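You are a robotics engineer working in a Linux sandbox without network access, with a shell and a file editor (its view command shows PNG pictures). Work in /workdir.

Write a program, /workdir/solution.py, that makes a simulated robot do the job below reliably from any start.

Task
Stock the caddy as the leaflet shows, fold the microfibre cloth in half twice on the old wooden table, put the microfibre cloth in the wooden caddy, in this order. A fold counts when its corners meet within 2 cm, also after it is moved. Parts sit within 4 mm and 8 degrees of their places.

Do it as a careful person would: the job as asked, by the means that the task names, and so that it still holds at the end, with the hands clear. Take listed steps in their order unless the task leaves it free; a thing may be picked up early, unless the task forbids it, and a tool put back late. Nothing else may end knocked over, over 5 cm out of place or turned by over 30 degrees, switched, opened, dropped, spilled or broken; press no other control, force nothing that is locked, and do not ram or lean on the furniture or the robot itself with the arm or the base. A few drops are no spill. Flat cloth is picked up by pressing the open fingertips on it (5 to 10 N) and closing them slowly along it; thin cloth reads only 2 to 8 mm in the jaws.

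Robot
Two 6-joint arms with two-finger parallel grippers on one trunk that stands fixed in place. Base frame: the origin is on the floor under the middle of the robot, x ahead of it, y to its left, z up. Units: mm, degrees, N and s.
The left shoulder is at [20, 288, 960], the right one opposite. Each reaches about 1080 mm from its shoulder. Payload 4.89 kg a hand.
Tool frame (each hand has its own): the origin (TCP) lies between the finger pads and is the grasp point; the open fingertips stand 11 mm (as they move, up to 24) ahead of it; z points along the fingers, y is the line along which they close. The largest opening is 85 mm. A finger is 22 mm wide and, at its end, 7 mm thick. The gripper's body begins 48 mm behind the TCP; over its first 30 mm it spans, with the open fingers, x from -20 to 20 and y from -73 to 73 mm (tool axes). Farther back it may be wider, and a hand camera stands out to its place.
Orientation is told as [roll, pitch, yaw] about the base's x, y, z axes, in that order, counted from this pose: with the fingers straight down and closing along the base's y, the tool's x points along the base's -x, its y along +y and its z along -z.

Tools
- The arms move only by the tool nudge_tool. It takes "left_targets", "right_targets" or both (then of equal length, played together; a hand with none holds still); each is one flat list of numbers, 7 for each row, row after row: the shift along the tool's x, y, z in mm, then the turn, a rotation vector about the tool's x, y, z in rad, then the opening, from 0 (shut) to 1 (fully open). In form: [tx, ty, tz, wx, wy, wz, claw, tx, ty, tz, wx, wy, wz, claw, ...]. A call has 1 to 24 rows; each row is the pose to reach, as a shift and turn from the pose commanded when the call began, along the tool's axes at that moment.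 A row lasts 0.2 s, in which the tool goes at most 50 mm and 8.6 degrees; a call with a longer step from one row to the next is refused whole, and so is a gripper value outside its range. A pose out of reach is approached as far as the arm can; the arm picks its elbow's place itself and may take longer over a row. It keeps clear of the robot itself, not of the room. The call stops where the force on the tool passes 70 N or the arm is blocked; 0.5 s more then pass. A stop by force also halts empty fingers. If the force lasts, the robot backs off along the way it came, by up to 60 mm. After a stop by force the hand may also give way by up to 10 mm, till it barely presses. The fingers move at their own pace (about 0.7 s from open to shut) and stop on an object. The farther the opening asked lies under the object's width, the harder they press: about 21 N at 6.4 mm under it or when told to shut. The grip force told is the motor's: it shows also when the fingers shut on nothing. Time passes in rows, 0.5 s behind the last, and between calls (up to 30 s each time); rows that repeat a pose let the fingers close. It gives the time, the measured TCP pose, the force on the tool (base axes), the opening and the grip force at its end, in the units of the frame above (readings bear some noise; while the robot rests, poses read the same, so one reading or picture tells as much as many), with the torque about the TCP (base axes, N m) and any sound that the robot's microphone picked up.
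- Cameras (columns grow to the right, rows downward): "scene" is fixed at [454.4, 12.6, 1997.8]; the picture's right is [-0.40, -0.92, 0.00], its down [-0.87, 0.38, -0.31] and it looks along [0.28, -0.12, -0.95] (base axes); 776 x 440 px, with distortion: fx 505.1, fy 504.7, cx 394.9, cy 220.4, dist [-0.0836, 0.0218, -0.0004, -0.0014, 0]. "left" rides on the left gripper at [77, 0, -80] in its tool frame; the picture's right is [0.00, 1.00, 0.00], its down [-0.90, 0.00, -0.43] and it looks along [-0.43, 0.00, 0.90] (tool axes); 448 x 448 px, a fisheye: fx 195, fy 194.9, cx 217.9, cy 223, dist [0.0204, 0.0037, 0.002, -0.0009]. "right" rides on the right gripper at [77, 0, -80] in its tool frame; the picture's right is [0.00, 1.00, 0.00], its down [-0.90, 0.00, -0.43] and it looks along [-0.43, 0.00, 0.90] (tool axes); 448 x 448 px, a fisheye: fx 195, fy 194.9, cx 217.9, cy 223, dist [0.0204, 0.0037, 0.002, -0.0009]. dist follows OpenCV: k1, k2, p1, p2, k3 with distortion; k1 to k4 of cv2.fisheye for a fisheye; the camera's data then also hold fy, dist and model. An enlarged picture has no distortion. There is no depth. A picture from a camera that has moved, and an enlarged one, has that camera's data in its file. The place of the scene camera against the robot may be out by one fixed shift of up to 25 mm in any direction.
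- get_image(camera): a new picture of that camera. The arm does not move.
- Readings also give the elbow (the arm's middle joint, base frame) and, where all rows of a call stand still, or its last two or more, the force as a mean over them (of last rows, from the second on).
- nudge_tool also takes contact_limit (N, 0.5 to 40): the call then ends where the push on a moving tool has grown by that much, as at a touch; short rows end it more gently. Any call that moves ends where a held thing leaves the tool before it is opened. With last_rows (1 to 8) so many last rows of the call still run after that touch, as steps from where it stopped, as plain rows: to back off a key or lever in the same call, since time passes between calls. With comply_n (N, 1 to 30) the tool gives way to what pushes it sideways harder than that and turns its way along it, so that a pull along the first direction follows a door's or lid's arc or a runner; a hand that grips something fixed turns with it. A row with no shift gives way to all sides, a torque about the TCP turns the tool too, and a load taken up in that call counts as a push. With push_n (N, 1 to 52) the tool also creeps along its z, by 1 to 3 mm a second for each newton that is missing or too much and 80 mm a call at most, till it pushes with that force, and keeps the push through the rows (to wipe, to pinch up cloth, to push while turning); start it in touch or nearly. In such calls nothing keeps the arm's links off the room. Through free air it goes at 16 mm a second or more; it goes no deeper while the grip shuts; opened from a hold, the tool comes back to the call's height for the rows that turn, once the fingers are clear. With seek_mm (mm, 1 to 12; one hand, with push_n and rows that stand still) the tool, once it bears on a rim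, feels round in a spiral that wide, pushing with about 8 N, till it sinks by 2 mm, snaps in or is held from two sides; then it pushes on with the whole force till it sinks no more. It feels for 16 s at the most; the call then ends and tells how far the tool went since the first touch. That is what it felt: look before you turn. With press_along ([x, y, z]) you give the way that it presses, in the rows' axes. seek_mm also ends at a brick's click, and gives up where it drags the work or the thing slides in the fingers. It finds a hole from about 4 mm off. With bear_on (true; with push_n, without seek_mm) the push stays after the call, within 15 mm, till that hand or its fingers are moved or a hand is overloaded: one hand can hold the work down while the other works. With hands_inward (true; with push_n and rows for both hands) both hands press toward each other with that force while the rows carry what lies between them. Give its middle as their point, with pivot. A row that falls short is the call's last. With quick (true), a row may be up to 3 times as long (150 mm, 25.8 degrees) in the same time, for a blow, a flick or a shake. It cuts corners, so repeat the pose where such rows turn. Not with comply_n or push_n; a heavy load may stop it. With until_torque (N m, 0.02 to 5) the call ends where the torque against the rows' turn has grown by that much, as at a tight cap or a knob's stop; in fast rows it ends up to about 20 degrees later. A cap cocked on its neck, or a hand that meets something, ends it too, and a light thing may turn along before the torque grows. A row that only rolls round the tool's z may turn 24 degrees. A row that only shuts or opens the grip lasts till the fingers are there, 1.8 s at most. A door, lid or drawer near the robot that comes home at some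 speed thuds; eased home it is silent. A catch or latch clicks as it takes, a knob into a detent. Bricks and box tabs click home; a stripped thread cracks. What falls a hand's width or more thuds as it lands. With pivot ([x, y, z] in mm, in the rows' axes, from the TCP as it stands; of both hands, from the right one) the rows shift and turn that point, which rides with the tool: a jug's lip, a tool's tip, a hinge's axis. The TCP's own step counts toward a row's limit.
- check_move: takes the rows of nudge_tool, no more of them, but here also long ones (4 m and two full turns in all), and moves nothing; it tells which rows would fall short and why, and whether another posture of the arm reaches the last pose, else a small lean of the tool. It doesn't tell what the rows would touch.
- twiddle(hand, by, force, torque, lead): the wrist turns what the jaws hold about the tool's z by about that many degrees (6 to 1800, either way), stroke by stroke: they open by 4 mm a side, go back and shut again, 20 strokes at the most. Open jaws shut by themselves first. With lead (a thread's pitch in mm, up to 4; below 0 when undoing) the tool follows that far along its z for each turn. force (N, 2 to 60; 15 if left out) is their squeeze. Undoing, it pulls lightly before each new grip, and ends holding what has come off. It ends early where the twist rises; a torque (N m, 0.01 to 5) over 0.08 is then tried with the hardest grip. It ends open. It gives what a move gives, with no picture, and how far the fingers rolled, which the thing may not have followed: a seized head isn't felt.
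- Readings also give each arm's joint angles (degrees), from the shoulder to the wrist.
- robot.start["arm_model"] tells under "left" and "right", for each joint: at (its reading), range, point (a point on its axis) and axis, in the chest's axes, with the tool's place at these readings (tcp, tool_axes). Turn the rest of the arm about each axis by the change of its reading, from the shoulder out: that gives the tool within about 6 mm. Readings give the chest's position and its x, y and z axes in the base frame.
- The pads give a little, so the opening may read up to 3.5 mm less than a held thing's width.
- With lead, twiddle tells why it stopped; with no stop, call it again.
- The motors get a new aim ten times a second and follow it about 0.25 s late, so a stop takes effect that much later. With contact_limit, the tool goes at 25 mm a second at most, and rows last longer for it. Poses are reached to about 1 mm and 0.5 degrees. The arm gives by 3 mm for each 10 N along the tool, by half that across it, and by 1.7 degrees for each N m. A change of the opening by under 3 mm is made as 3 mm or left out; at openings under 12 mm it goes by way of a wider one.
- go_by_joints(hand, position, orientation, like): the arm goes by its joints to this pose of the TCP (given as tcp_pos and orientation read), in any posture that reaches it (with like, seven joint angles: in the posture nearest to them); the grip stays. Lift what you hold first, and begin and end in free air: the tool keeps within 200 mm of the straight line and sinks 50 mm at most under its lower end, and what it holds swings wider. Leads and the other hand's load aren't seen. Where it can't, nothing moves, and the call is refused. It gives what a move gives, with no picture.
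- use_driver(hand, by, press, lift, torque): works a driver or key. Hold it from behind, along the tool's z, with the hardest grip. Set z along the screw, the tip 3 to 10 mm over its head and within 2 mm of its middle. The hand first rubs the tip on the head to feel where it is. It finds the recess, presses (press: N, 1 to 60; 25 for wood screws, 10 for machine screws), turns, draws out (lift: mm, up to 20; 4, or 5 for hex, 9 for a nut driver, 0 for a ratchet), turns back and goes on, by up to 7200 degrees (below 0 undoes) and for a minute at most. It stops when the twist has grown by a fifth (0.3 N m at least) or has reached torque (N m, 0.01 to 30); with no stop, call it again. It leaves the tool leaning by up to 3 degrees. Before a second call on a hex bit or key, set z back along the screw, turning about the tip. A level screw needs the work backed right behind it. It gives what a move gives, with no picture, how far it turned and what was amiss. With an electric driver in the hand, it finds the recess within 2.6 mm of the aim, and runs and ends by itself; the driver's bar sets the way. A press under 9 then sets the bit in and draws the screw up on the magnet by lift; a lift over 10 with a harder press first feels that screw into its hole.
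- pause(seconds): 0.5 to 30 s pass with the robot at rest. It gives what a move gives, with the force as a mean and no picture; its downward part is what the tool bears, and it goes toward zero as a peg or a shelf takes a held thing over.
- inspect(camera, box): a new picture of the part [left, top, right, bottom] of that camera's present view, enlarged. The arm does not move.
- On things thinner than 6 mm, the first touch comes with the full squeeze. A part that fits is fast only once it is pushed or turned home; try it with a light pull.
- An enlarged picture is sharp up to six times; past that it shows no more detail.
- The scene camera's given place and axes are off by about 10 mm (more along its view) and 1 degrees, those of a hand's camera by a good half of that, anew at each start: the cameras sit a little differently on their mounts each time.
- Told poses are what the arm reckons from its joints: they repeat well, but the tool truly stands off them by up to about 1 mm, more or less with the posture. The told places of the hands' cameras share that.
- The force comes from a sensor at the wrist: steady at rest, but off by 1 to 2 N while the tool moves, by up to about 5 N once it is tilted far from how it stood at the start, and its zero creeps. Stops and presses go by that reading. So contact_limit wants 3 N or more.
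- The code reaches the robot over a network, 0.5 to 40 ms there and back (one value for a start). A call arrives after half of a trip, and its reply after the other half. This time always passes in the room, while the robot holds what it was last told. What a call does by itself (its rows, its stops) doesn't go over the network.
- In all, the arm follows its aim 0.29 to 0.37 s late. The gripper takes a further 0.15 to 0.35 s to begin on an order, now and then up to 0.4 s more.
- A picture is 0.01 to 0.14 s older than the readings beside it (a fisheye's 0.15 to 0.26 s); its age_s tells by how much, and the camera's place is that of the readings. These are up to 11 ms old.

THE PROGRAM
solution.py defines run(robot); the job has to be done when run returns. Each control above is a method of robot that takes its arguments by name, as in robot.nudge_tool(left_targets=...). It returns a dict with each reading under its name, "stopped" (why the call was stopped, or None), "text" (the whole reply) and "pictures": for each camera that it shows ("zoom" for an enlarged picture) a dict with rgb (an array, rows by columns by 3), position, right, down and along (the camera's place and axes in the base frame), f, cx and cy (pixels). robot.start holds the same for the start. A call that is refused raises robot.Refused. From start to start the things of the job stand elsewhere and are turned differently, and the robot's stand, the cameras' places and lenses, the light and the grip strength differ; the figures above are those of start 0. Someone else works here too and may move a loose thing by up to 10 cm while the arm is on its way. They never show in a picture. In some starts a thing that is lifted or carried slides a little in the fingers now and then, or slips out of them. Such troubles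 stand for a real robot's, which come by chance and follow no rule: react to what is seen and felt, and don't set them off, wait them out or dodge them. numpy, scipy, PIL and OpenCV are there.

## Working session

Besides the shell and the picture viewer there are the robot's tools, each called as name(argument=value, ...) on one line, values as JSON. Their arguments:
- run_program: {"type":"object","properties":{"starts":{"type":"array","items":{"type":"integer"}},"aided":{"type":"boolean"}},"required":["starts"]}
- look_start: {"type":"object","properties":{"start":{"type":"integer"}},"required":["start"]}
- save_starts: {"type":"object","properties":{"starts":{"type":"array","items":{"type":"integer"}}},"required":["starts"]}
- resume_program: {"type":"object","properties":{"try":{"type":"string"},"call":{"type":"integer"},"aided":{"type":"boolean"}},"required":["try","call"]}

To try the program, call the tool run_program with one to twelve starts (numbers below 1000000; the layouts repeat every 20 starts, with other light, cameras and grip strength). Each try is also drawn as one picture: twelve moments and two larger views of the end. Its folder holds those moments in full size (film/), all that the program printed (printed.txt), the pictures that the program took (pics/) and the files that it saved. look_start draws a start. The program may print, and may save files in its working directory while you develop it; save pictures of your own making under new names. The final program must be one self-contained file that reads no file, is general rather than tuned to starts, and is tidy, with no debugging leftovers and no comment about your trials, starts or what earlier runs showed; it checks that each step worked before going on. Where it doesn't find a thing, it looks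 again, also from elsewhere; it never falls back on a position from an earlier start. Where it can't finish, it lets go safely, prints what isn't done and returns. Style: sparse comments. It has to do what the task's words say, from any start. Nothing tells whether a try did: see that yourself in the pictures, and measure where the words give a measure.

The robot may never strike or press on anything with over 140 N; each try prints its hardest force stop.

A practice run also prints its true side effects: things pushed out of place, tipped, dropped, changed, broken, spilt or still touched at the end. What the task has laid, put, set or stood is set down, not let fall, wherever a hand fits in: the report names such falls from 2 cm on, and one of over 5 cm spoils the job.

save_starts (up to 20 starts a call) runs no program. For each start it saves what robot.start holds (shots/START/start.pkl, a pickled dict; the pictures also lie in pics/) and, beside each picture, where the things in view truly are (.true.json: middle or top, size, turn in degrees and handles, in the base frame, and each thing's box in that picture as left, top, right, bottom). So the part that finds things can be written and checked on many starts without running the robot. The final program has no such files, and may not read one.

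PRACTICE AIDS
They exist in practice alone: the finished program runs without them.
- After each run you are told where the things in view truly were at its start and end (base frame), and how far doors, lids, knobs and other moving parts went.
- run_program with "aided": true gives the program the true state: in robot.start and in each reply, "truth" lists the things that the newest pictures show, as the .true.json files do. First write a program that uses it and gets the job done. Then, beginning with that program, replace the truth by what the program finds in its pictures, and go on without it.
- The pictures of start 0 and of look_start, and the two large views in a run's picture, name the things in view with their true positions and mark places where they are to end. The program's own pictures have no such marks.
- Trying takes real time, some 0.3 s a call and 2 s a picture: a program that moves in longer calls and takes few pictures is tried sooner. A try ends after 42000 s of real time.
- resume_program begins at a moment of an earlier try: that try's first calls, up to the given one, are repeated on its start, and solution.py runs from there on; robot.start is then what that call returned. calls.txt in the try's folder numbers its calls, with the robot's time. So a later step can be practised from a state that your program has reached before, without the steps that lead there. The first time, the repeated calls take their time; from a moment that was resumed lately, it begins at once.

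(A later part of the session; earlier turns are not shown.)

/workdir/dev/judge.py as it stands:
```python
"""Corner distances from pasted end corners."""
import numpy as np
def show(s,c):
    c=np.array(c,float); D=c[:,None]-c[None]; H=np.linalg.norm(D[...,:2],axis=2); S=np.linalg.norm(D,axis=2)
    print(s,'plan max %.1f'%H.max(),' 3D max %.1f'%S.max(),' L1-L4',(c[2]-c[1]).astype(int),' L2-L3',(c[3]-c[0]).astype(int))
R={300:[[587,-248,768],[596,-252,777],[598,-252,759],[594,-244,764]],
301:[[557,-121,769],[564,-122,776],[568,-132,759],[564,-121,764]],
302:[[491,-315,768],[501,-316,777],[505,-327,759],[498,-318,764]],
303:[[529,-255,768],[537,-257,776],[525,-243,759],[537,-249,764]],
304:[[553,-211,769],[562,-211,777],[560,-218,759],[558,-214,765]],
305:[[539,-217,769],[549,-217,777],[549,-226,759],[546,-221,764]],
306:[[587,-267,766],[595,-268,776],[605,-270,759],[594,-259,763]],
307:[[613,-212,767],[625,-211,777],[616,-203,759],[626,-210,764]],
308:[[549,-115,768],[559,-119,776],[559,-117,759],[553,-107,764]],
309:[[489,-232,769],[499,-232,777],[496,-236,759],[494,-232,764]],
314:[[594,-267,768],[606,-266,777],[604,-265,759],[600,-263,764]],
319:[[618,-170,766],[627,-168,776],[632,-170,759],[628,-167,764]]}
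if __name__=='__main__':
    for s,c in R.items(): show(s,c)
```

```bash
cd /workdir && sed -n 820,1250p solution.py
```

```text
    j, i = max(contours, key=lambda c: cv2.contourArea(c) * np.exp(-np.linalg.norm(c.mean(0) - 330) / 150)).T
    return G[i, j], cv2.erode(seen, np.ones((9, 9), 'u1'), borderValue=0)[i, j].mean()


def layer_ends(view, patch):
    """Where the layers of a hanging cloth end along a patch's second axis (0.5 mm cells), first and last layer."""
    red, _, blue = cv2.split(cv2.GaussianBlur(view.flat(view.tone, patch), (0, 0), 1))
    tint = (blue - red) / (blue + red + 1)
    mask = cv2.morphologyEx((tint > np.median(tint[:, :20]) + 0.07).astype('u1'), cv2.MORPH_OPEN, np.ones((5, 5)))
    ends = np.where(mask.any(1), mask.argmax(1) / 2, 99)
    level = np.flatnonzero((maximum_filter(ends, 7) + maximum_filter(-ends, 7) < 3) & (ends < ends.min() + 18))
    return ends[level[[0, -1]]] if ends.min() > 3 and len(level) and 30 < np.ptp(level) < 160 else None


class Patch:
    """A four-cornered piece of cloth. corners: near left, near right, far right, far left."""

    def __init__(self, outline):
        points = outline[:, :2].astype('f4')
        yaw = (cv2.minAreaRect(points)[2] + 45) % 90 - 45
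        ways = np.array([[-1, 1, 0], [-1, -1, 0], [1, -1, 0], [1, 1, 0]]) @ turn(yaw).T
        reach = outline @ ways.T
        self.corners = nl, nr, fr, fl = np.array([outline[r > r.max() - 2.5].mean(0) for r in reach.T])
        self.outline, self.middle = outline, self.corners.mean(0)
        self.yaw = heading(fr + fl - nr - nl)
        self.frame = turn(self.yaw)
        self.sides = np.linalg.norm(self.corners - np.roll(self.corners, -1, 0), axis=1)
        self.size = np.array([self.sides[1::2].mean(), self.sides[::2].mean()])
        self.area = cv2.contourArea(points)


PARK = (420, 520, 1080), tool(), 1


class Body:
    """The two arms and the right hand's camera."""

    def __init__(self, robot):
        self.robot = robot
        self.read = dict(robot.start)
        self.claw = {h: min(1.0, self.width(h) / 85) for h in HANDS}
        self.fix = np.zeros(6)
        pic, p, R = robot.start['pictures']['right'], self.pos('right'), self.rot('right')
        self.lens = dict(pic, **{k: R.T @ pic[k] for k in ('right', 'down', 'along')},
                         position=R.T @ (pic['position'] - p))

    def pos(self, h):
        return np.array(self.read[h + '_tcp_pos'], float)

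    def rot(self, h):
        roll, pitch, yaw = self.read[h + '_orientation']
        return tool(yaw, pitch, roll)

    def width(self, h):
        return self.read[h + '_gripper_width']

    def nudge(self, **args):
        """Returns why the call ended early, or None."""
        reply = self.robot.nudge_tool(**args)
        self.read.update(reply)
        return reply['stopped'] or next((key for key in reply if 'out of reach' in key), None)

    def play(self, paths, **options):
        """paths: for each hand a list of (position, rotation, opening)."""
        bases = {h: (self.pos(h), self.rot(h)) for h in paths}
        for i in range(0, len(next(iter(paths.values()))), 24):
            args = {}
            for h, path in paths.items():
                (p0, R0), rows = bases[h], path[i:i + 24]
                args[h + '_targets'] = [float(v) for p, R, claw in rows
                                        for v in (*(p - p0) @ R0, *rotvec(R0.T @ R), np.clip(claw, 0, 1))]
                bases[h], self.claw[h] = rows[-1][:2], rows[-1][2]
            stopped = self.nudge(**args, **options)
            if stopped:
                return stopped
        return None

    def go(self, *stops, step=42.0, hold=0, **options):
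        """Each stop gives (position, rotation, opening) for the hands that move; what is None or left out stays."""
        paths = {h: [(self.pos(h), self.rot(h), self.claw[h])] for h in stops[0]}
        for stop in stops:
            ways, count = {}, 1
            for h, path in paths.items():
                p, R, claw = (old if new is None else new for old, new in zip(path[-1], (*stop[h], None, None)))
                pose, length, angle = way(h, *path[-1][:2], p, R)
                ways[h] = pose, claw
                count = max(count, int(np.ceil(max(length / step, angle / 7.8))))
            for h, (pose, claw) in ways.items():
                paths[h] += [(*pose(t), claw) for t in np.arange(1, count + 1) / count]
        return self.play({h: path[1:] + path[-1:] * hold for h, path in paths.items()}, **options)

    def still(self, claws, **options):
        for h, rows in claws.items():
            self.claw[h] = rows[-1]
        return self.nudge(**{h + '_targets': [float(v) for claw in rows for v in (0, 0, 0, 0, 0, 0, claw)]
                             for h, rows in claws.items()}, **options)

    def view_from(self, p, R, width):
        """What the right hand's camera would cover with the hand at this pose."""
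        pic = dict(self.lens, **{k: R @ self.lens[k] for k in ('right', 'down', 'along')},
                   position=p + R @ self.lens['position'])
        return View(pic, self.fix, (p, R, width))

    def left_hand(self):
        return Boxes(self.pos('left'), self.rot('left'), hand_boxes(self.width('left')))

    def look(self, points=None):
        """A picture from the right hand, enlarged round the points where the lens allows."""
        hand = self.pos('right'), self.rot('right'), self.width('right')
        if points is not None:
            view = self.view_from(*hand)
            uv = view.project(points)
            middle, half = (uv.min(0) + uv.max(0)) / 2, max(np.ptp(uv, axis=0).max() / 2 + 8, 45)
            if half < 125 and np.linalg.norm(np.abs(middle - view.c) + half) < 215:
                box = [float(v) for v in (*(middle - half), *(middle + half))]
                return View(self.robot.inspect(camera='right', box=box)['pictures']['zoom'], self.fix, hand)
        return View(self.robot.get_image(camera='right')['pictures']['right'], self.fix, hand)

    def look_from(self, eye, R):
        p = np.array(eye, float) - R @ self.lens['position']
        while not reachable('right', p, R, 15) and p[0] > 450:
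            p -= 15 * unit(at(p - BASES['right'], 0))
        return self.look_with(p, R)

    def look_with(self, p, R):
        """A picture with the open hand at a pose; where the straight way falls short, it goes nearer the arm's base."""
        if self.go({'right': (p, R, 1)}, hold=2) and np.linalg.norm(p - self.pos('right')) > 30:
            here = self.pos('right')
            nearer = at(here + 150 * unit(at(BASES['right'] - here, 0)), max(here[2], 980))
            self.go({'right': (nearer,)})
            self.go({'right': (None, R)}, {'right': (p, R, 1)}, hold=2)
        return self.look()


class Bench:
    """What stands where on the table, kept up to date from the pictures."""

    def __init__(self, body):
        self.body = body
        self.loose, self.filled = {}, []
        self.caddy = self.leaflet = self.edge = None

    def things(self, but=None):
        return [t for t in [*self.loose.values(), *map(self.caddy.seated, self.filled)] if t.kind is not but]

    def obstacles(self, but=None):
        return np.vstack([self.leaflet] + [t.cloud() for t in self.things(but)])

    def places(self):
        return {None: self.caddy.top, **{t.kind: t.foot for t in self.things()}}

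    def changed(self, places):
        return any(kind not in places or np.linalg.norm(p - places[kind]) > 7 for kind, p in self.places().items())

    def survey(self):
        """Finds the caddy, learns from it how the camera truly sits, and then finds the rest."""
        body = self.body
        body.go({'left': PARK})
        for eye in ((690, -250, 1170), (640, -90, 1170), (760, -300, 1150), (600, -200, 1120)):
            body.fix = np.zeros(6)
            views = [body.look_from(eye, tool())]
            pose, rating = find_caddy(views[0], eye, 300, loose=True)
            if rating < 0.4:
                continue
            for dx, dy, z, yaw, pitch in ((60, -170, 1050, 0, 0), (40, -80, 1070, 80, 0), (-10, -40, 1040, 140, -15),
                                          (40, 60, 1040, -80, 0), (-90, 100, 1110, 10, -25)):
                views.append(body.look_from((pose[0] + dx, pose[1] + dy, z), tool(yaw, pitch)))
            poses = [find_caddy(view, pose, 30, height=pose[3], loose=True)[0] for view in views]
            body.fix, pose, agree = calibrate(views, poses)
            self.caddy = Caddy(pose)
            foot, yaw, seen = find_leaflet([views[0], views[-1]], at(pose, TABLE))
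            self.leaflet = leaflet_cloud(foot, yaw)
            self.edge, sharp = find_edge(views, self.caddy)
            if agree > 0.7 and abs(pose[3] - RIM) < 4 and seen > 0.25 and sharp > 0.35:
                for kind in KINDS:
                    self.locate(views, kind, at(pose, 0) + [60, -120, 0], 380, 0.2)
                return
        raise Failed('the caddy, the leaflet and the table could not be made out')

    def locate(self, views, kind, near, span, least, stood=True, may_lie=True):
        """Looks for an item within span of a point, and notes where it is."""
        others, seat = [self.caddy, *self.things(kind)], self.caddy.seated(kind)
        steps = np.arange(-span, span + 1, 5)
        spots = grid(near[0] + steps, near[1] + steps, [0]).reshape(-1, 3)
        spots = spots[spots[:, 0] > self.edge]
        spots[:, 2] = self.caddy.ground(spots)
        marks = spots[:, None] + grid([-12, 0, 12], [-12, 0, 12], [12, 35]).reshape(-1, 3)
        hint = np.mean([(view.shows(kind.parts[0][3], marks) * view.inside(view.project(marks))).max(1)
                        for view in views], 0)
        spots = spots[(hint > 0.3) | (apart(spots, near) < 20)]
        guesses = [(spots[apart(spots, seat.foot) > 7], UP), (seat.foot[None], UP)]
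        thing, rating = best_thing(views, kind, guesses, others)
        if may_lie and rating < (least if stood else 0.65):
            guesses = fallen(kind, spots[np.round(spots[:, :2].sum(1) / 5) % 2 == 0], self.caddy.ground)
            other, better = best_thing(views, kind, guesses, others, keep=40)
            if better > max(rating + 0.05, 0.3 * stood):
                thing, rating = other, better
        if rating < least:
            return False
        self.forget(kind)
        if thing.stands and np.linalg.norm(thing.foot - seat.foot) < 7:
            self.filled.append(kind)
        else:
            self.loose[kind] = thing
        return True

    def forget(self, kind):
        self.loose.pop(kind, None)
        self.filled = [other for other in self.filled if other is not kind]

    def follow_caddy(self, view, held=()):
        """Finds the caddy anew, in case it was moved; tells whether the picture shows it."""
        things = [*self.loose.values(), *held]
        pose, rating = fit_caddy(view, self.caddy.pose, self.filled, [*self.things(), *held])
        least = 0.6
        if rating < 0.8:
            other = find_caddy(view, pose, 130, self.filled, things, pose[3])[0]
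            other, better = fit_caddy(view, other, self.filled, things + [*map(Caddy(other).seated, self.filled)])
            if better > max(rating + 0.12, 0.66):
                pose, rating = other, better
            elif apart(other, pose) < 2 and apart(pose, self.caddy.pose) < 2:
                least = 0.45
        if rating > least:
            self.caddy = Caddy(pose)
        return rating > least

    def follow_things(self, view, but=None, held=()):
        """Looks for the loose items near the hand that are no longer where they were."""
        for kind, thing in list(self.loose.items()):
            others = [self.caddy, *self.things(kind), *held]
            spine = thing.foot + np.outer([0.1, 0.5, 0.9], thing.axis) * thing.length
            if kind is not but and np.linalg.norm(thing.middle - view.eye) < 380 and view.sees(spine, others).all():
                match = colour_match([view], kind, thing.foot[None], thing.axis, others)[0]
                if match * edge_match(view, thing, others) < 0.2:
                    self.locate([view], kind, thing.middle, 130, 0.42, may_lie=not thing.stands)


NOISE = np.array([[0.8, 2, 0.8], [0.012, 0.035, 0.012]])


def in_hand(kind, pitch, depth):
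    """An item in the tool's frame, gripped at an angle to its axis with the fingertips that far past it."""
    R = tool(0, pitch)
    p = kind.hold[0] * UP - (tips(kind.hold[1]) - depth) * R[:, 2]
    return Thing(kind, -p @ R, UP @ R)


def best_pose(held, thing, gap, points, dislike, least=2.5):
    """The hand's best pose for having the held item where the thing is: score, position and rotation."""
    best = -100.0, None, None
    shut, lowest = held.kind.hold[1], thing.cloud()[:, 2].min()
    for angle in np.arange(0, 360, 7.5):
        R = thing.frame @ turn(angle) @ held.frame.T
        p = thing.foot - R @ held.foot
        if R[2, 2] > -0.46 or abs(R[2, 1]) > 0.3:
            continue
        if not all(reachable('right', q, R) for q in (p, at(p, ABOVE_ALL + max(underhang(R, shut), p[2] - lowest)))):
            continue
        room, cost = 16.0, dislike(p, R) + 15 * abs(R[2, 1])
        for lift, width in ((0, shut + gap), (0, shut), (25, shut + gap), (55, shut + gap), (90, shut + gap)):
            if room - cost > best[0]:
                room = min(room, clearance(p + lift * UP, R, width, points))
        if room > least and room - cost > best[0]:
            best = room - cost, p, R
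    return best


class Stocker:
    """Puts the items in their holes with the right hand."""

    def __init__(self, bench):
        self.bench, self.body = bench, bench.body
        self.held = self.bias = None
        self.failed = []

    def pose(self):
        return self.body.pos('right'), self.body.rot('right')

    def carried(self):
        return [self.held.moved(*self.pose())] if self.held else []

    def move(self, *stops, **options):
        """Moves through the stops and tells whether it got there; a lost item ends the attempt."""
        stopped = self.body.go(*({'right': stop} for stop in stops), **options)
        lost = 'left the tool' in (stopped or '')
        if self.held and (lost or self.body.width('right') < 0.4 * self.held.kind.hold[1]):
            self.held = None
            raise Retry('it slipped from the fingers')
        return not stopped

    def travel(self, p, R, claw=None):
        """Goes toward the place above a pose; with an item, low and slowly, and a part of a long way at a time."""
        bench, start = self.bench, self.pose()
        shape = hand_cloud(max(self.body.width('right'), 85 * (claw or 0)))
        points, ground = bench.obstacles(), lambda P: np.full(P.shape[:-1], ABOVE_ALL - LIFT)
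        if self.held:
            shape = np.vstack([shape, self.held.cloud()])
            points, ground = np.vstack([points, bench.caddy.cloud()]), bench.caddy.ground
        for margin in (8, 4, 0) if self.held else (24, 12, 8, 4, 0):
            stops = route(start, (p, R), shape, points, ground, margin, bench.edge + 40)
            if stops:
                break
        else:
            raise Retry('no clear way')
        if self.held:
            self.move(*self.first_leg(stops), hold=2, contact_limit=5)
        elif margin < 24:
            self.move(*[(*stop, claw) for stop in stops], step=12, hold=2)
        else:
            self.move(*[(*stop, claw) for stop in stops], hold=2)

    def first_leg(self, stops):
        """The stops up to the next look. An item that has slid down must be seen before it meets higher ground."""
        ground = [self.bench.caddy.ground(self.held.moved(*stop).cloud()).max() for stop in stops]
        steps = [i for i in range(4, min(len(stops), 24)) if ground[i] > ground[i - 1]]
        return stops[:min(steps, default=18 if len(stops) > 24 else 24)]

    def goals(self, kind):
        """Where an item may be put: in its hole, else stood or laid in the compartment to be gripped anew."""
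        caddy = self.bench.caddy
        back = -caddy.frame[:, 0]
        lying = caddy.point(-55, 0, FLOOR + kind.hold[1] / 2) - back * kind.parts[-1][1] / 2
        return [caddy.seated(kind), Thing(kind, caddy.point(-65, 0, FLOOR)), Thing(kind, lying, back)]

    def plan_placing(self, held, goal, now):
        bench, kind = self.bench, held.kind
        rim = at(goal.foot, RIM) + kind.hole[2] * ring(12)

        def dislike(p, R):
            seen = self.body.view_from(p + (RIM + 7 - FLOOR) * UP, R, kind.hold[1]).sees(rim, bench.things(kind))
            return 8 * (1 - seen.mean()) + 0.02 * way('right', p, now, p, R)[2]

        return best_pose(held, goal, 8, np.vstack([bench.obstacles(kind), bench.caddy.cloud()]), dislike,
                         -1 if self.held else 2.5)

    def plan_grip(self, thing, gap, least):
        """The best grip of an item: how it will lie in the hand, the hand's pose, its opening and the goal it suits."""
        kind, now = thing.kind, self.pose()[1]
        points = np.vstack([self.bench.obstacles(kind), self.bench.caddy.cloud()])

        def dislike(p, R):
            again = sum(np.linalg.norm(rotvec(R.T @ other)) < 0.6 for other in self.failed)
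            return 8 * again + 0.02 * way('right', p, now, p, R)[2]

        if thing.stands:
            grips = [(pitch, 10, max(0.35 * pitch, -0.2 * pitch)) for pitch in (0, -12, 12, -24, 24, -34, 34)]
        else:
            grips = [(side * pitch, depth, -0.6 * depth) for side in (-1, 1) for depth in (10, 5, 1)
                     for pitch in (30, 38, 45, 52, 60, 75, 90, 105, 120, 135, 150)]
        best = -np.inf, None
        for pitch, depth, cost in grips:
            held = in_hand(kind, pitch, depth)
            score, p, R = best_pose(held, thing, gap, points, dislike, least)
            for i, goal in enumerate(self.goals(kind)):
                further = np.linalg.norm(goal.middle - thing.middle) > 25 or goal.axis @ thing.axis < 0.9
                if p is not None and further and score - cost - 25 * i + 16 > best[0]:
                    placing, q, _ = self.plan_placing(held, goal, R)
                    if q is not None and score - cost - 25 * i + placing > best[0]:
                        best = score - cost - 25 * i + placing, (held, p, R, (kind.hold[1] + gap) / 85, i)
        return best[1]

    def plan_roll(self, thing):
        """The pose that sets the shut fingertips on top of a lying item, and the stroke toward its freer side."""
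        (height, width), others = thing.kind.hold, self.bench.obstacles(thing.kind)
        points = np.vstack([others, self.bench.caddy.cloud()])
        spot, side = thing.foot + height * thing.axis, unit(np.cross(thing.axis, UP))
        side = max((side, -side), key=lambda s: cdist([spot + 20 * s], points).min())
        poses = [leaned('right', spot + ahead * side + (width / 2 + tips(0)) * UP, tool(heading(side) + yaw))
                 for ahead in (-4, 0, 4, 8) for yaw in (0, 180, 90, 270)]

        def room(pose):
            p, R = pose
            return min(2.5, *(clearance(q, R, 0, points) if reachable('right', q, R) else -1
                              for q in (p, p + 30 * side, p + 45 * UP, p + 90 * UP)))

        best = max(poses, key=room)
        free = room(best) > 1 and cdist(thing.cloud() + 15 * side, others).min() > 3
        return (*best, 30 * side) if free else None

    def search(self, kind, near):
        """Looks for an item from more and more places."""
        bench, views = self.bench, []
        bench.forget(kind)
        x, y = np.clip(near[:2], [540, -420], [800, 100])
        for eye, yaw in (((x - 50, y, 1090), 0), ((x, y - 110, 1090), 70), ((x, y + 110, 1090), -70),
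                         ((560, -400, 1130), 0), ((820, -380, 1120), 0), ((700, 130, 1150), 0),
                         ((690, -150, 1170), 120)):
            views.append(self.body.look_from(eye, tool(yaw)))
            bench.follow_caddy(views[-1])
            if len(views) > 1 and bench.locate(views[-3:], kind, (x, y), 450, 0.34, False):
                return bench.follow_things(views[-1], kind)
        raise Retry('it is nowhere to be seen')

    def sight(self, kind):
        """Looks at an item from close by; tells whether all is where it was thought to be."""
        bench, view = self.bench, self.body.look()
        thing, places = bench.loose[kind], bench.places()
        bench.follow_caddy(view)
        seen = any(bench.locate([view], kind, thing.middle, span, least, thing.stands)
                   for span, least in ((15, 0.22), (130, 0.33)))
        if not seen or kind in bench.filled:
            raise Retry('it is not where it was')
        bench.follow_things(view, kind)
        return not bench.changed(places)

    def roll_clear(self, kind, p, R, stroke):
        """Rolls an item away from what leaves the fingers no room."""
        self.travel(p, R, 0)
        if self.sight(kind):
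            self.move((p - 5 * UP,), contact_limit=4)
            touch = self.body.pos('right')
            if touch[2] < p[2] + 5:
                self.move((touch - 2 * UP,), (touch - 2 * UP + stroke,), step=3, contact_limit=20)

    def approach(self, kind):
        """Brings the open hand just over an item; returns the pose to grip it in and the goal that this is good for."""
        bench = self.bench
        for _ in range(5):
            thing = bench.loose[kind]
            plan = self.plan_grip(thing, 16, 2.5)
            roll = not plan and abs(thing.axis[2]) < 0.5 and len(self.failed) < 8 and self.plan_roll(thing)
            if roll:
                self.roll_clear(kind, *roll)
            elif not plan:
                plan = self.plan_grip(thing, 8, 0.5)
            if not plan:
                raise Retry('there is no room for the fingers')
            held, p, R, claw, goal = plan
            self.travel(p, R, claw)
            over = bench.loose[kind].cloud()[:, 2].max() + 8 + tips(85 * claw)
            if self.sight(kind) and self.move((at(p, over),), contact_limit=4) and self.sight(kind):
```

```bash
cd /workdir && sed -n 1250,1650p solution.py
```

```text
            if self.sight(kind) and self.move((at(p, over),), contact_limit=4) and self.sight(kind):
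                p = p + at(bench.loose[kind].middle - held.moved(p, R).middle, 0)
                self.move((at(p, over),), hold=1)
                return p, goal
            self.rise()
        raise Retry('it does not keep still')

    def pick(self, kind):
        """Grips an item; returns which goal it is to go to."""
        bench, body = self.bench, self.body
        p, goal = self.approach(kind)
        if not self.move((p,), contact_limit=4) and body.pos('right')[2] > p[2] + 4:
            raise Retry('the fingers met something')
        body.still({'right': [0] * 4})
        if abs(body.width('right') - kind.hold[1] + 1) > 3.5:
            raise Retry('the grip missed')
        thing = bench.loose.pop(kind)
        p, R = self.pose()
        seen = thing.moved(-p @ R, R.T)
        self.held, self.bias = Thing(kind, seen.foot * [1, 0, 1], seen.axis * [1, 0, 1]), np.zeros((2, 3))
        if thing.stands:
            change, rating = self.look_at_held()
            if rating > 0.35 and np.linalg.norm(change[0]) < 6:
                self.bias = change
        if bench.caddy.ground(thing.middle) == RIM:
            self.move((p + 45 * UP,), step=10)
        return goal

    def look_at_held(self):
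        """How far the held item's foot and axis seem to have moved in the fingers, and a rating."""
        held, thing = self.held, self.carried()[0]
        view = self.body.look(np.vstack([thing.cloud(), thing.foot - 55 * thing.axis]))
        before = Thing(held.kind, *[held.foot, held.axis] + self.bias)
        now, rating = held_thing(view, before, [self.bench.caddy, *self.bench.things()])
        return np.array([now.foot - before.foot, now.axis - before.axis]), rating

    def aim(self, goal):
        """Looks at the caddy and at the held item; returns the hand's pose that brings the item to its goal."""
        bench, kind = self.bench, self.held.kind
        view = self.body.look()
        found = bench.follow_caddy(view, self.carried())
        bench.follow_things(view, held=self.carried())
        foot = self.carried()[0].foot
        if foot[2] > RIM + 12 or bench.caddy.ground(foot) < RIM:
            change, rating = self.look_at_held()
            slid, swung = (change - np.clip(change, -NOISE, NOISE)) * (rating > 0.35)
            self.held = Thing(kind, self.held.foot + slid, self.held.axis + swung)
        return found, *self.plan_placing(self.held, self.goals(kind)[goal], self.pose()[1])[1:]

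    def place(self, goal):
        """Brings the held item to its goal and lets go of it there."""
        bench, body, kind = self.bench, self.body, self.held.kind
        found, (_, p, R) = False, self.plan_placing(self.held, self.goals(kind)[goal], self.pose()[1])
        for _ in range(18):
            here = self.pose()[0]
            if p is None and goal == 2:
                raise Retry('there is no room for the hand')
            if p is None:
                goal += 1
            elif max(way('right', *self.pose(), at(p, here[2]), R)[1:]) > 9:
                self.travel(p, R)
            elif not found:
                self.move((at(here, min(here[2] + 30, p[2] + 130)),), step=10, hold=2)
            elif self.lower(p, R, goal == 0):
                break
            found, p, R = self.aim(goal)
        else:
            raise Retry('it would not go in')
        thing, self.held = self.carried()[0], None
        self.set_down()
        if goal == 0 and thing.foot[2] < FLOOR + 5:
            bench.filled.append(kind)
        else:
            view = body.look()
            bench.follow_caddy(view, [thing])
            bench.locate([view], kind, thing.middle, 15, 0.22, thing.stands)

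    def lower(self, p, R, hole):
        """Lowers the held item till it touches; tells whether it is down."""
        body = self.body

        def short():
            return body.pos('right')[2] - p[2]

        self.move((at(p, body.pos('right')[2]), R), hold=2)
        self.move((p - 6 * UP,), contact_limit=4)
        if hole and 8 < short() < 34:
            self.move((p - 2 * UP,), step=2, contact_limit=10)
        if hole and 8 < short() < 34:
            body.still({'right': [0, 0]}, push_n=8, seek_mm=5, press_along=(-UP @ R).tolist())
        if short() < (8 if hole else 17):
            return True
        self.move((body.pos('right') + max(25, RIM - FLOOR + 25 - short()) * UP,), step=10, hold=2)
        return False

    def rise(self):
        p, R = self.pose()
        self.move((at(p, max(p[2], ABOVE_ALL + underhang(R, 0))),), step=25)

    def set_down(self):
        """Lowers what the hand still holds till it bears on something, lets go and rises."""
        if self.held:
            self.held = None
            self.move((self.body.pos('right') - 200 * UP,), contact_limit=4)
        self.body.still({'right': [min(1, (self.body.width('right') + 10) / 85)] * 5})
        self.rise()

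    def check(self):
        """Looks at the stocked caddy from two sides and sees to any item that isn't in its hole."""
        bench, deck = self.bench, self.bench.caddy.point(100, 0, 1060)
        views = []
        for offset, yaw, pitch in (([-130, -60, 0], 20, -20), ([-20, -130, 0], 85, -20)):
            views.append(self.body.look_from(deck + offset, tool(yaw, pitch)))
            bench.follow_caddy(views[-1])
        for kind in KINDS:
            if not bench.locate(views, kind, bench.caddy.seated(kind).foot, 10, 0.2):
                bench.forget(kind)
            self.stock(kind)

    def stock(self, kind):
        bench, trouble, self.failed = self.bench, None, []
        near = bench.caddy.top + [0, -200, 0]
        for _ in range(12):
            try:
                if kind not in bench.loose and kind not in bench.filled:
                    self.search(kind, near)
                if kind in bench.filled:
                    return
                self.place(self.pick(kind))
            except Retry as error:
                trouble, near = error, self.body.pos('right')
                self.failed.append(self.pose()[1])
                self.set_down()
                bench.forget(kind)
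        raise Failed(trouble)


# Where each hand pinches, from the middle of the ridge that the two raise, and its turn.
IN_LINE = {'left': ([125, 0, 0], 0), 'right': ([-125, 0, 0], 0)}
ABREAST = {'left': ([0, 60, 0], -90), 'right': ([0, -60, 0], 90)}
OFF_CORNER = {'left': ([0, 62, 0], -90), 'right': ([0, -50, 0], 90)}
# The cloth as it lies flat, folded once and folded twice, and how it is pinched then.
Stage = namedtuple('Stage', 'size thickness grips opening tilt push sinking_rows')
OPEN = Stage((318, 318), 6, IN_LINE, 0.5, 0, 7, 3)
STRIP = Stage((322, 158), 12, ABREAST, 0.6, 0, 7, 3)
PACK = Stage((162, 162), 19, OFF_CORNER, 0.75, 12, 9, 5)
STAGES = OPEN, STRIP, PACK


def hand_poses(grips, p, yaw, tilt=0):
    S = turn(yaw) @ turn(tilt, [0, 1, 0])
    return {h: (p + S @ offset, S @ tool(twist)) for h, (offset, twist) in grips.items()}


def rolled(p, R, angle):
    """The right hand's pose, turned about the ridge in its fingertips as far as it stays in reach."""
    for share in np.linspace(1, 0, 11):
        S = turn(share * angle, -R[:, 0])
        if reachable('right', p + tips(0) * (S @ UP - UP), S @ R):
            break
    return p + tips(0) * (S @ UP - UP), S @ R


def ridge(cloth, stage):
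    """The middle and the turn of the line to pinch. The offsets allow for the layers' sliding as they are laid.
    The twice folded cloth is taken round its spine, with the far fingers lower so that they catch the bottom layer."""
    if stage is OPEN:
        p, yaw = cloth.middle + cloth.frame @ [0, -4.5, 0], cloth.yaw + 0.35
    elif stage is STRIP:
        p, yaw = cloth.middle + cloth.frame @ [-11, -3, 0], cloth.yaw - 0.1
    else:
        far_right, far_left = cloth.corners[2:]
        yaw = heading(far_left - far_right) - 90
        p = (far_left + far_right) / 2 + turn(yaw) @ [-22, 0, 0]
    back = turn(yaw) @ turn(stage.tilt, [0, 1, 0]) @ UP
    return at(p, TABLE + stage.thickness + 1) + tips(85 * stage.opening) * back, yaw


class Folder:
    """Folds the cloth and lays it in the caddy, with both hands. Lifted by a line across it, the cloth hangs
    in two halves, which stay together as it is drawn down to one side."""

    def __init__(self, bench):
        self.bench, self.body = bench, bench.body
        self.near = self.grips = self.seen = None

    def wall(self):
        """How far the caddy reaches to the left."""
        return self.bench.caddy.cloud()[:, 1].max()

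    def lane(self, p):
        """A y near the point's that is in reach of both hands and clear of the caddy."""
        return min(p[1], max(175, self.wall() + 160))

    def find(self):
        """The cloth as it lies, seen whole from above, and its stage."""
        bench, body = self.bench, self.body
        if self.near is None:
            self.near = bench.caddy.top + [0, 300, 0]
        for dx, dy, yaw in ((0, 0, 0), (0, 0, 0), (0, 0, 30), (0, 150, 0), (60, -200, -30), (-60, -400, 0), (0, 0, 0)):
            target, R = at(self.near, TABLE) + [dx, dy, 0], tool(yaw)
            view = body.look_with(*leaned('right', target + 415 * UP - R @ body.lens['position'], R, target))
            bench.follow_caddy(view)
            outline, plain = find_cloth(view, target, bench.things())
            if outline is not None:
                cloth = Patch(outline)
                self.near = cloth.middle
                if plain > 0.97 and apart(cloth.middle, target) < 60:
                    stage = min(STAGES, key=lambda s: np.abs(cloth.size - s.size).max())
                    if np.abs(cloth.size - stage.size).max() > 30 or cloth.area < 0.85 * cloth.size.prod():
                        raise Failed('the cloth does not lie as it should')
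                    return cloth, stage
        raise Failed('the cloth is nowhere to be seen whole')

    def in_place(self, cloth, stage):
        """Tells whether a new picture shows the cloth's outline where it was."""
        view, things = self.body.look(), [self.body.left_hand(), self.bench.caddy, *self.bench.things()]
        rim = cloth.outline[::6] * [1, 1, 0]
        out = unit(rim - at(cloth.middle, 0))
        levels = TABLE, TABLE + stage.thickness + 6
        inner, outer = (np.array([rim + d * out + z * UP for z in levels]) for d in (-5, 7))
        seen = (view.sees(inner, things) & view.sees(outer, things)).all(0)
        agrees = (view.shows('blue', inner).max(0) > 0.5) & (view.shows('blue', outer).min(0) < 0.5)
        return agrees[seen].sum() >= 0.7 * seen.sum()

    def drag(self, cloth, stage, shift):
        """Slides the cloth by the fingertips of one hand, set near its leading edge."""
        body, rim = self.body, cloth.outline - cloth.middle
        p = at(cloth.middle + 0.7 * rim[(unit(rim) @ unit(shift)).argmax()], TABLE + stage.thickness + tips(60) + 1)
        hand = max(HANDS, key=lambda h: posture(h, p, tool())[0])
        R = tool((heading(shift) + 90) % 180 - 90)
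        if hand == 'left':
            body.go({'right': (body.pos('right') - [0, 300, 0],)})
        body.go({hand: (*leaned(hand, at(p, 950), R), 0.7)}, {hand: (p + 30 * UP, R)})
        body.go({hand: (p,)}, contact_limit=8)
        body.still({hand: [0.7] * 3}, push_n=5)
        body.go({hand: (body.pos(hand) + shift,)}, step=8, push_n=5)
        body.go({hand: leaned(hand, at(body.pos(hand), 950), R)})
        body.go({'left': PARK})
        self.near = cloth.middle + shift

    def take(self, cloth, stage):
        """Pinches the cloth with both hands; returns the middle and the turn of the ridge."""
        body, (p, yaw) = self.body, ridge(cloth, stage)
        poses = hand_poses(stage.grips, p, yaw, stage.tilt)
        inward = at([self.bench.edge + 165, max(160, self.wall() + stage.size[1] / 2 + 65)] - p[:2], 0)
        for share in np.linspace(0, 1, 11):
            if all(reachable(h, q + share * inward + 40 * UP, R, 20 if share else 5) for h, (q, R) in poses.items()):
                break
        if share:
            self.drag(cloth, stage, share * inward)
            raise Retry('the cloth lay out of reach')
        for h in ('right', 'left'):
            q, R = poses[h]
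            body.go({h: (*leaned(h, at(q, 980) + OUTWARD[h], R), stage.opening)})
        self.grips = stage.grips
        body.go({h: leaned(h, at(q, 900), R) for h, (q, R) in poses.items()},
                {h: (q + 30 * UP, R) for h, (q, R) in poses.items()})
        body.go(poses, hold=1, contact_limit=15)
        if not self.in_place(cloth, stage):
            raise Retry('the cloth was moved')
        self.pinch(stage)
        return p, yaw

    def pinch(self, stage):
        """Presses the fingertips on the cloth and closes them slowly along it."""
        body, rows = self.body, [stage.opening] * stage.sinking_rows + list(np.linspace(stage.opening, 0, 12))
        for _ in range(4):
            if not body.still({h: rows + [0] * 5 for h in HANDS}, push_n=stage.push):
                break
            rows = list(np.arange(min(map(body.width, HANDS)) / 85, 0, -stage.opening / 11))
        # A fingertip that bears on the table can stall the jaws.
        if max(map(body.width, HANDS)) > 22:
            body.go({h: (body.pos(h) + 3 * UP,) for h in HANDS}, step=2, hold=5)
        self.check_hold()

    def check_hold(self):
        if not all(2 < self.body.width(h) < 26 for h in HANDS):
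            raise Retry('the fingers do not hold the cloth')

    def carry(self, path, step, roll=0):
        """Takes the ridge through places (x, y, z, turn), with the right hand rolled about it."""
        for *p, yaw in path:
            poses = hand_poses(self.grips, np.array(p), yaw)
            poses['right'] = rolled(*poses['right'], roll)
            stop = {h: leaned(h, *pose) for h, pose in poses.items()}
            for _ in range(3):
                stopped = self.body.go(stop, step=step)
                self.check_hold()
                if not stopped:
                    break
            self.near = np.array(p)

    def evening_roll(self, y):
        """Hangs the cloth over the table and looks at its corners. Rolling the right hand shifts the layers against
        each other; returns the roll that brings the corners together."""
        self.carry([(self.bench.edge + 100, y, 975, 0)], 20)
        self.body.robot.pause(seconds=0.5)
        patch = self.body.pos('right') + grid(np.arange(-60, 60, 0.5), np.arange(-55, 20, 0.5), [-145])[:, :, 0]
        ends = layer_ends(self.body.look(patch[::20, ::20].reshape(-1, 3)), patch)
        return 0 if ends is None else np.clip(4 * (ends[0] - ends[1] - 5), -25, 25)

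    def let_go(self):
        body, self.grips = self.body, None
        body.still({h: [max(claw, body.claw[h]) for claw in (0.1, 0.2, 0.3, 0.4, 0.4, 0.4)] for h in HANDS})
        body.go({h: leaned(h, at(body.pos(h), 920), body.rot(h)) for h in HANDS}, step=25)
        body.go({h: leaned(h, at(body.pos(h), 980) + OUTWARD[h], body.rot(h)) for h in HANDS})
        body.go({'left': PARK})

    def set_down(self):
        """Lays what still hangs from the hands on the table, and lets go."""
        body = self.body
        if self.grips:
            p = (body.pos('left') + body.pos('right')) / 2
            if p[2] > 810:
                x, y = self.bench.edge + 200, self.wall() + 190
                body.go(*({h: leaned(h, *pose) for h, pose in hand_poses(self.grips, q, 0).items()}
                          for q in (at(p, 975), np.array([x - 150, y, 975]), np.array([x, y, 810]))), step=20)
                self.near = np.array([x - 80, y, TABLE])
            self.let_go()

    def fold_once(self, p, yaw):
        x = self.bench.edge + 211
        y = max(self.wall() + 70, min(100, p[1] + 10))
        self.carry([((p[0] + x) / 2, (p[1] + y) / 2, 930, yaw / 2), (x, y - 35, 932, 0)], 15)
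        self.carry([(x, y + 10, 915, 0), (x, y + 150, 782, 0), (x, y + 160, 782, 0)], 18)
        self.near -= [0, 70, 0]

    def fold_again(self, p, yaw):
        """The hanging halves are lowered well clear of the table's edge, then drawn over it, which keeps them taut."""
        x, y = self.bench.edge, self.lane(p)
        self.carry([(p[0] - 20, p[1], 940, yaw)], 20)
        roll = self.evening_roll(y)
        self.carry([(x - 62, y, 945, 0), (x - 62, y, 865, 0)], 20, roll)
        self.carry([(x - 24, y, 850, 0), (x + 31, y, 805, 0), (x + 71, y, 797, 0), (x + 178, y, 792, 0)], 16, roll)
        self.near -= [60, 0, 0]

    def caddy_stays(self, caddy):
        hanging = Boxes(self.near, caddy.frame, [[[-120, -90, -190], [25, 90, 0]]])
        self.bench.follow_caddy(self.body.look(), [self.body.left_hand(), hanging])
        return np.linalg.norm((self.bench.caddy.pose - caddy.pose) * [1, 1, 2, 0]) < 10

    def stow(self, p, yaw):
        """The folded cloth hangs by its spine and is drawn over the caddy's near wall."""
        self.carry([(p[0] - 60, p[1], 945, yaw)], 20)
        roll = min(0, self.evening_roll(self.lane(p)))
        for _ in range(4):
            caddy = self.bench.caddy
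            for leg, step in (([(-225, 975)], 25), ([(-225, 910), (-200, 908), (-150, 885)], 18),
                              ([(-105, 845)], 18), ([(-56, 808), (-17, 798)], 12)):
                self.carry([(*caddy.point(s, 0, z), caddy.pose[2] + 1.5) for s, z in leg], step, roll)
                if not self.caddy_stays(caddy):
                    self.carry([(*at(self.near, 975), caddy.pose[2])], 20, roll)
                    break
            else:
                self.near = caddy.point(-55, 0, FLOOR)
                return
        raise Failed('the caddy does not keep still')

    def bring_to(self, folds):
        """Works on the cloth till a picture shows that many folds; one more stands for its lying in the caddy."""
        trouble = 'the cloth did not stay as it was laid'
        for _ in range(7):
            if self.seen is None:
                self.seen = self.find()
            cloth, stage = self.seen
            inside = (self.bench.caddy.ground(0.85 * cloth.corners + 0.15 * cloth.middle) == FLOOR).all()
            if STAGES.index(stage) + (stage is PACK and inside) >= folds:
                return
            self.seen = None
            try:
                (self.fold_once, self.fold_again, self.stow)[STAGES.index(stage)](*self.take(cloth, stage))
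                self.let_go()
            except Retry as error:
                trouble = error
                self.set_down()
        raise Failed(trouble)


def run(robot):
    bench = Bench(Body(robot))
    stocker, folder = Stocker(bench), Folder(bench)
    steps = [('finding the things', bench.survey),
             *((f'putting the {kind.name} in its hole', partial(stocker.stock, kind)) for kind in KINDS),
             ('checking the stocked caddy', stocker.check),
             ('the first fold', partial(folder.bring_to, 1)),
             ('the second fold', partial(folder.bring_to, 2)),
             ('putting the cloth in the caddy', partial(folder.bring_to, 3))]
    for i, (name, step) in enumerate(steps):
        try:
            step()
        except Exception as error:
            print(f'Stopped at {name}: {error}. Not done:', ', '.join(name for name, _ in steps[i:]))
            with suppress(robot.Refused):
                folder.set_down()
                stocker.set_down()
            return
    print('Done: the caddy is stocked, and the cloth lies in it, folded twice.')
```

```bash
cd /workdir; cmp solution.py bak/solution_074.py && echo same; df -h /workdir | tail -1; sed -n 1,30p dev/j28.py
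```

```text
same
/dev/vda        252G  5.4G   76G   7% /
import numpy as np
exec(open('/workdir/dev/judge.py').read().split("R={")[0])
HOLES=np.array([(120,-58),(122,58),(76,0),(69,-76),(138,1),(69,76)],float)
def seats(s,caddy,items):
    a=np.radians(caddy[2]+90); R=np.array([[np.cos(a),-np.sin(a)],[np.sin(a),np.cos(a)]])
    d=np.linalg.norm((np.array(items)[:,:2]-caddy[:2])@R-HOLES,axis=1)
    print('    seats',d.round(1),'z',np.array(items)[:,2]-[786,782,812,807,815,809])
R={320:([730,-178,-90],[[850,-238,786],[853,-122,782],[806,-179,812],[799,-255,807],[868,-179,815],[800,-102,809]],[[592,-253,766],[601,-252,776],[610,-254,759],[599,-246,762]]),
321:([698,-45,-90],[[818,-103,786],[821,12,782],[775,-45,812],[767,-121,807],[835,-45,815],[767,32,809]],[[556,-119,767],[565,-117,777],[571,-126,759],[566,-120,764]]),
322:([630,-246,-91],[[749,-308,786],[753,-192,782],[706,-248,812],[698,-324,807],[767,-248,815],[700,-172,809]],[[495,-320,769],[508,-319,777],[504,-324,759],[503,-325,765]]),
323:([668,-184,-93],[[785,-247,786],[791,-133,782],[743,-188,812],[732,-264,807],[805,-190,815],[739,-111,809]],[[523,-257,769],[535,-256,777],[530,-260,759],[530,-260,765]]),
330:([647,-142,-94],[[763,-206,786],[772,-91,782],[722,-146,812],[711,-221,807],[784,-150,815],[720,-70,809]],[[502,-206,769],[513,-210,777],[508,-213,759],[508,-209,765]]),
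331:([634,-137,-92],[[753,-198,786],[757,-83,782],[709,-139,812],[700,-216,807],[771,-141,815],[704,-64,809]],[[492,-207,770],[502,-210,777],[499,-216,759],[498,-213,765]]),
332:([648,-145,-90],[[769,-203,786],[770,-86,782],[724,-144,812],[718,-221,807],[785,-144,815],[717,-68,809]],[[507,-216,768],[514,-219,776],[521,-224,759],[514,-213,764]]),
333:([654,-130,-90],[[775,-187,786],[776,-72,782],[729,-129,812],[723,-206,807],[792,-127,815],[723,-52,809]],[[521,-204,767],[530,-207,776],[537,-210,759],[532,-203,764]]),
335:([640,-94,-90],[[761,-151,786],[762,-35,782],[717,-94,812],[709,-169,807],[778,-92,815],[708,-17,809]],[[498,-163,769],[508,-170,776],[502,-164,759],[500,-154,764]]),
336:([661,-150,-94],[[777,-216,786],[787,-101,782],[738,-156,812],[725,-232,807],[798,-159,815],[735,-80,809]],[[518,-216,769],[531,-217,777],[525,-216,759],[524,-217,765]]),
337:([696,-102,-90],[[816,-161,786],[818,-44,782],[771,-103,812],[764,-178,807],[833,-102,815],[765,-27,809]],[[556,-181,769],[567,-180,777],[564,-184,759],[561,-180,764]]),
338:([765,-141,-88],[[887,-194,786],[885,-79,782],[841,-139,812],[836,-214,807],[903,-135,815],[831,-62,809]],[[631,-218,769],[643,-223,777],[640,-221,759],[639,-216,765]])}
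if __name__=='__main__':
    for s,(c,i,k) in R.items(): show(s,k); seats(s,np.array(c,float),i)
```

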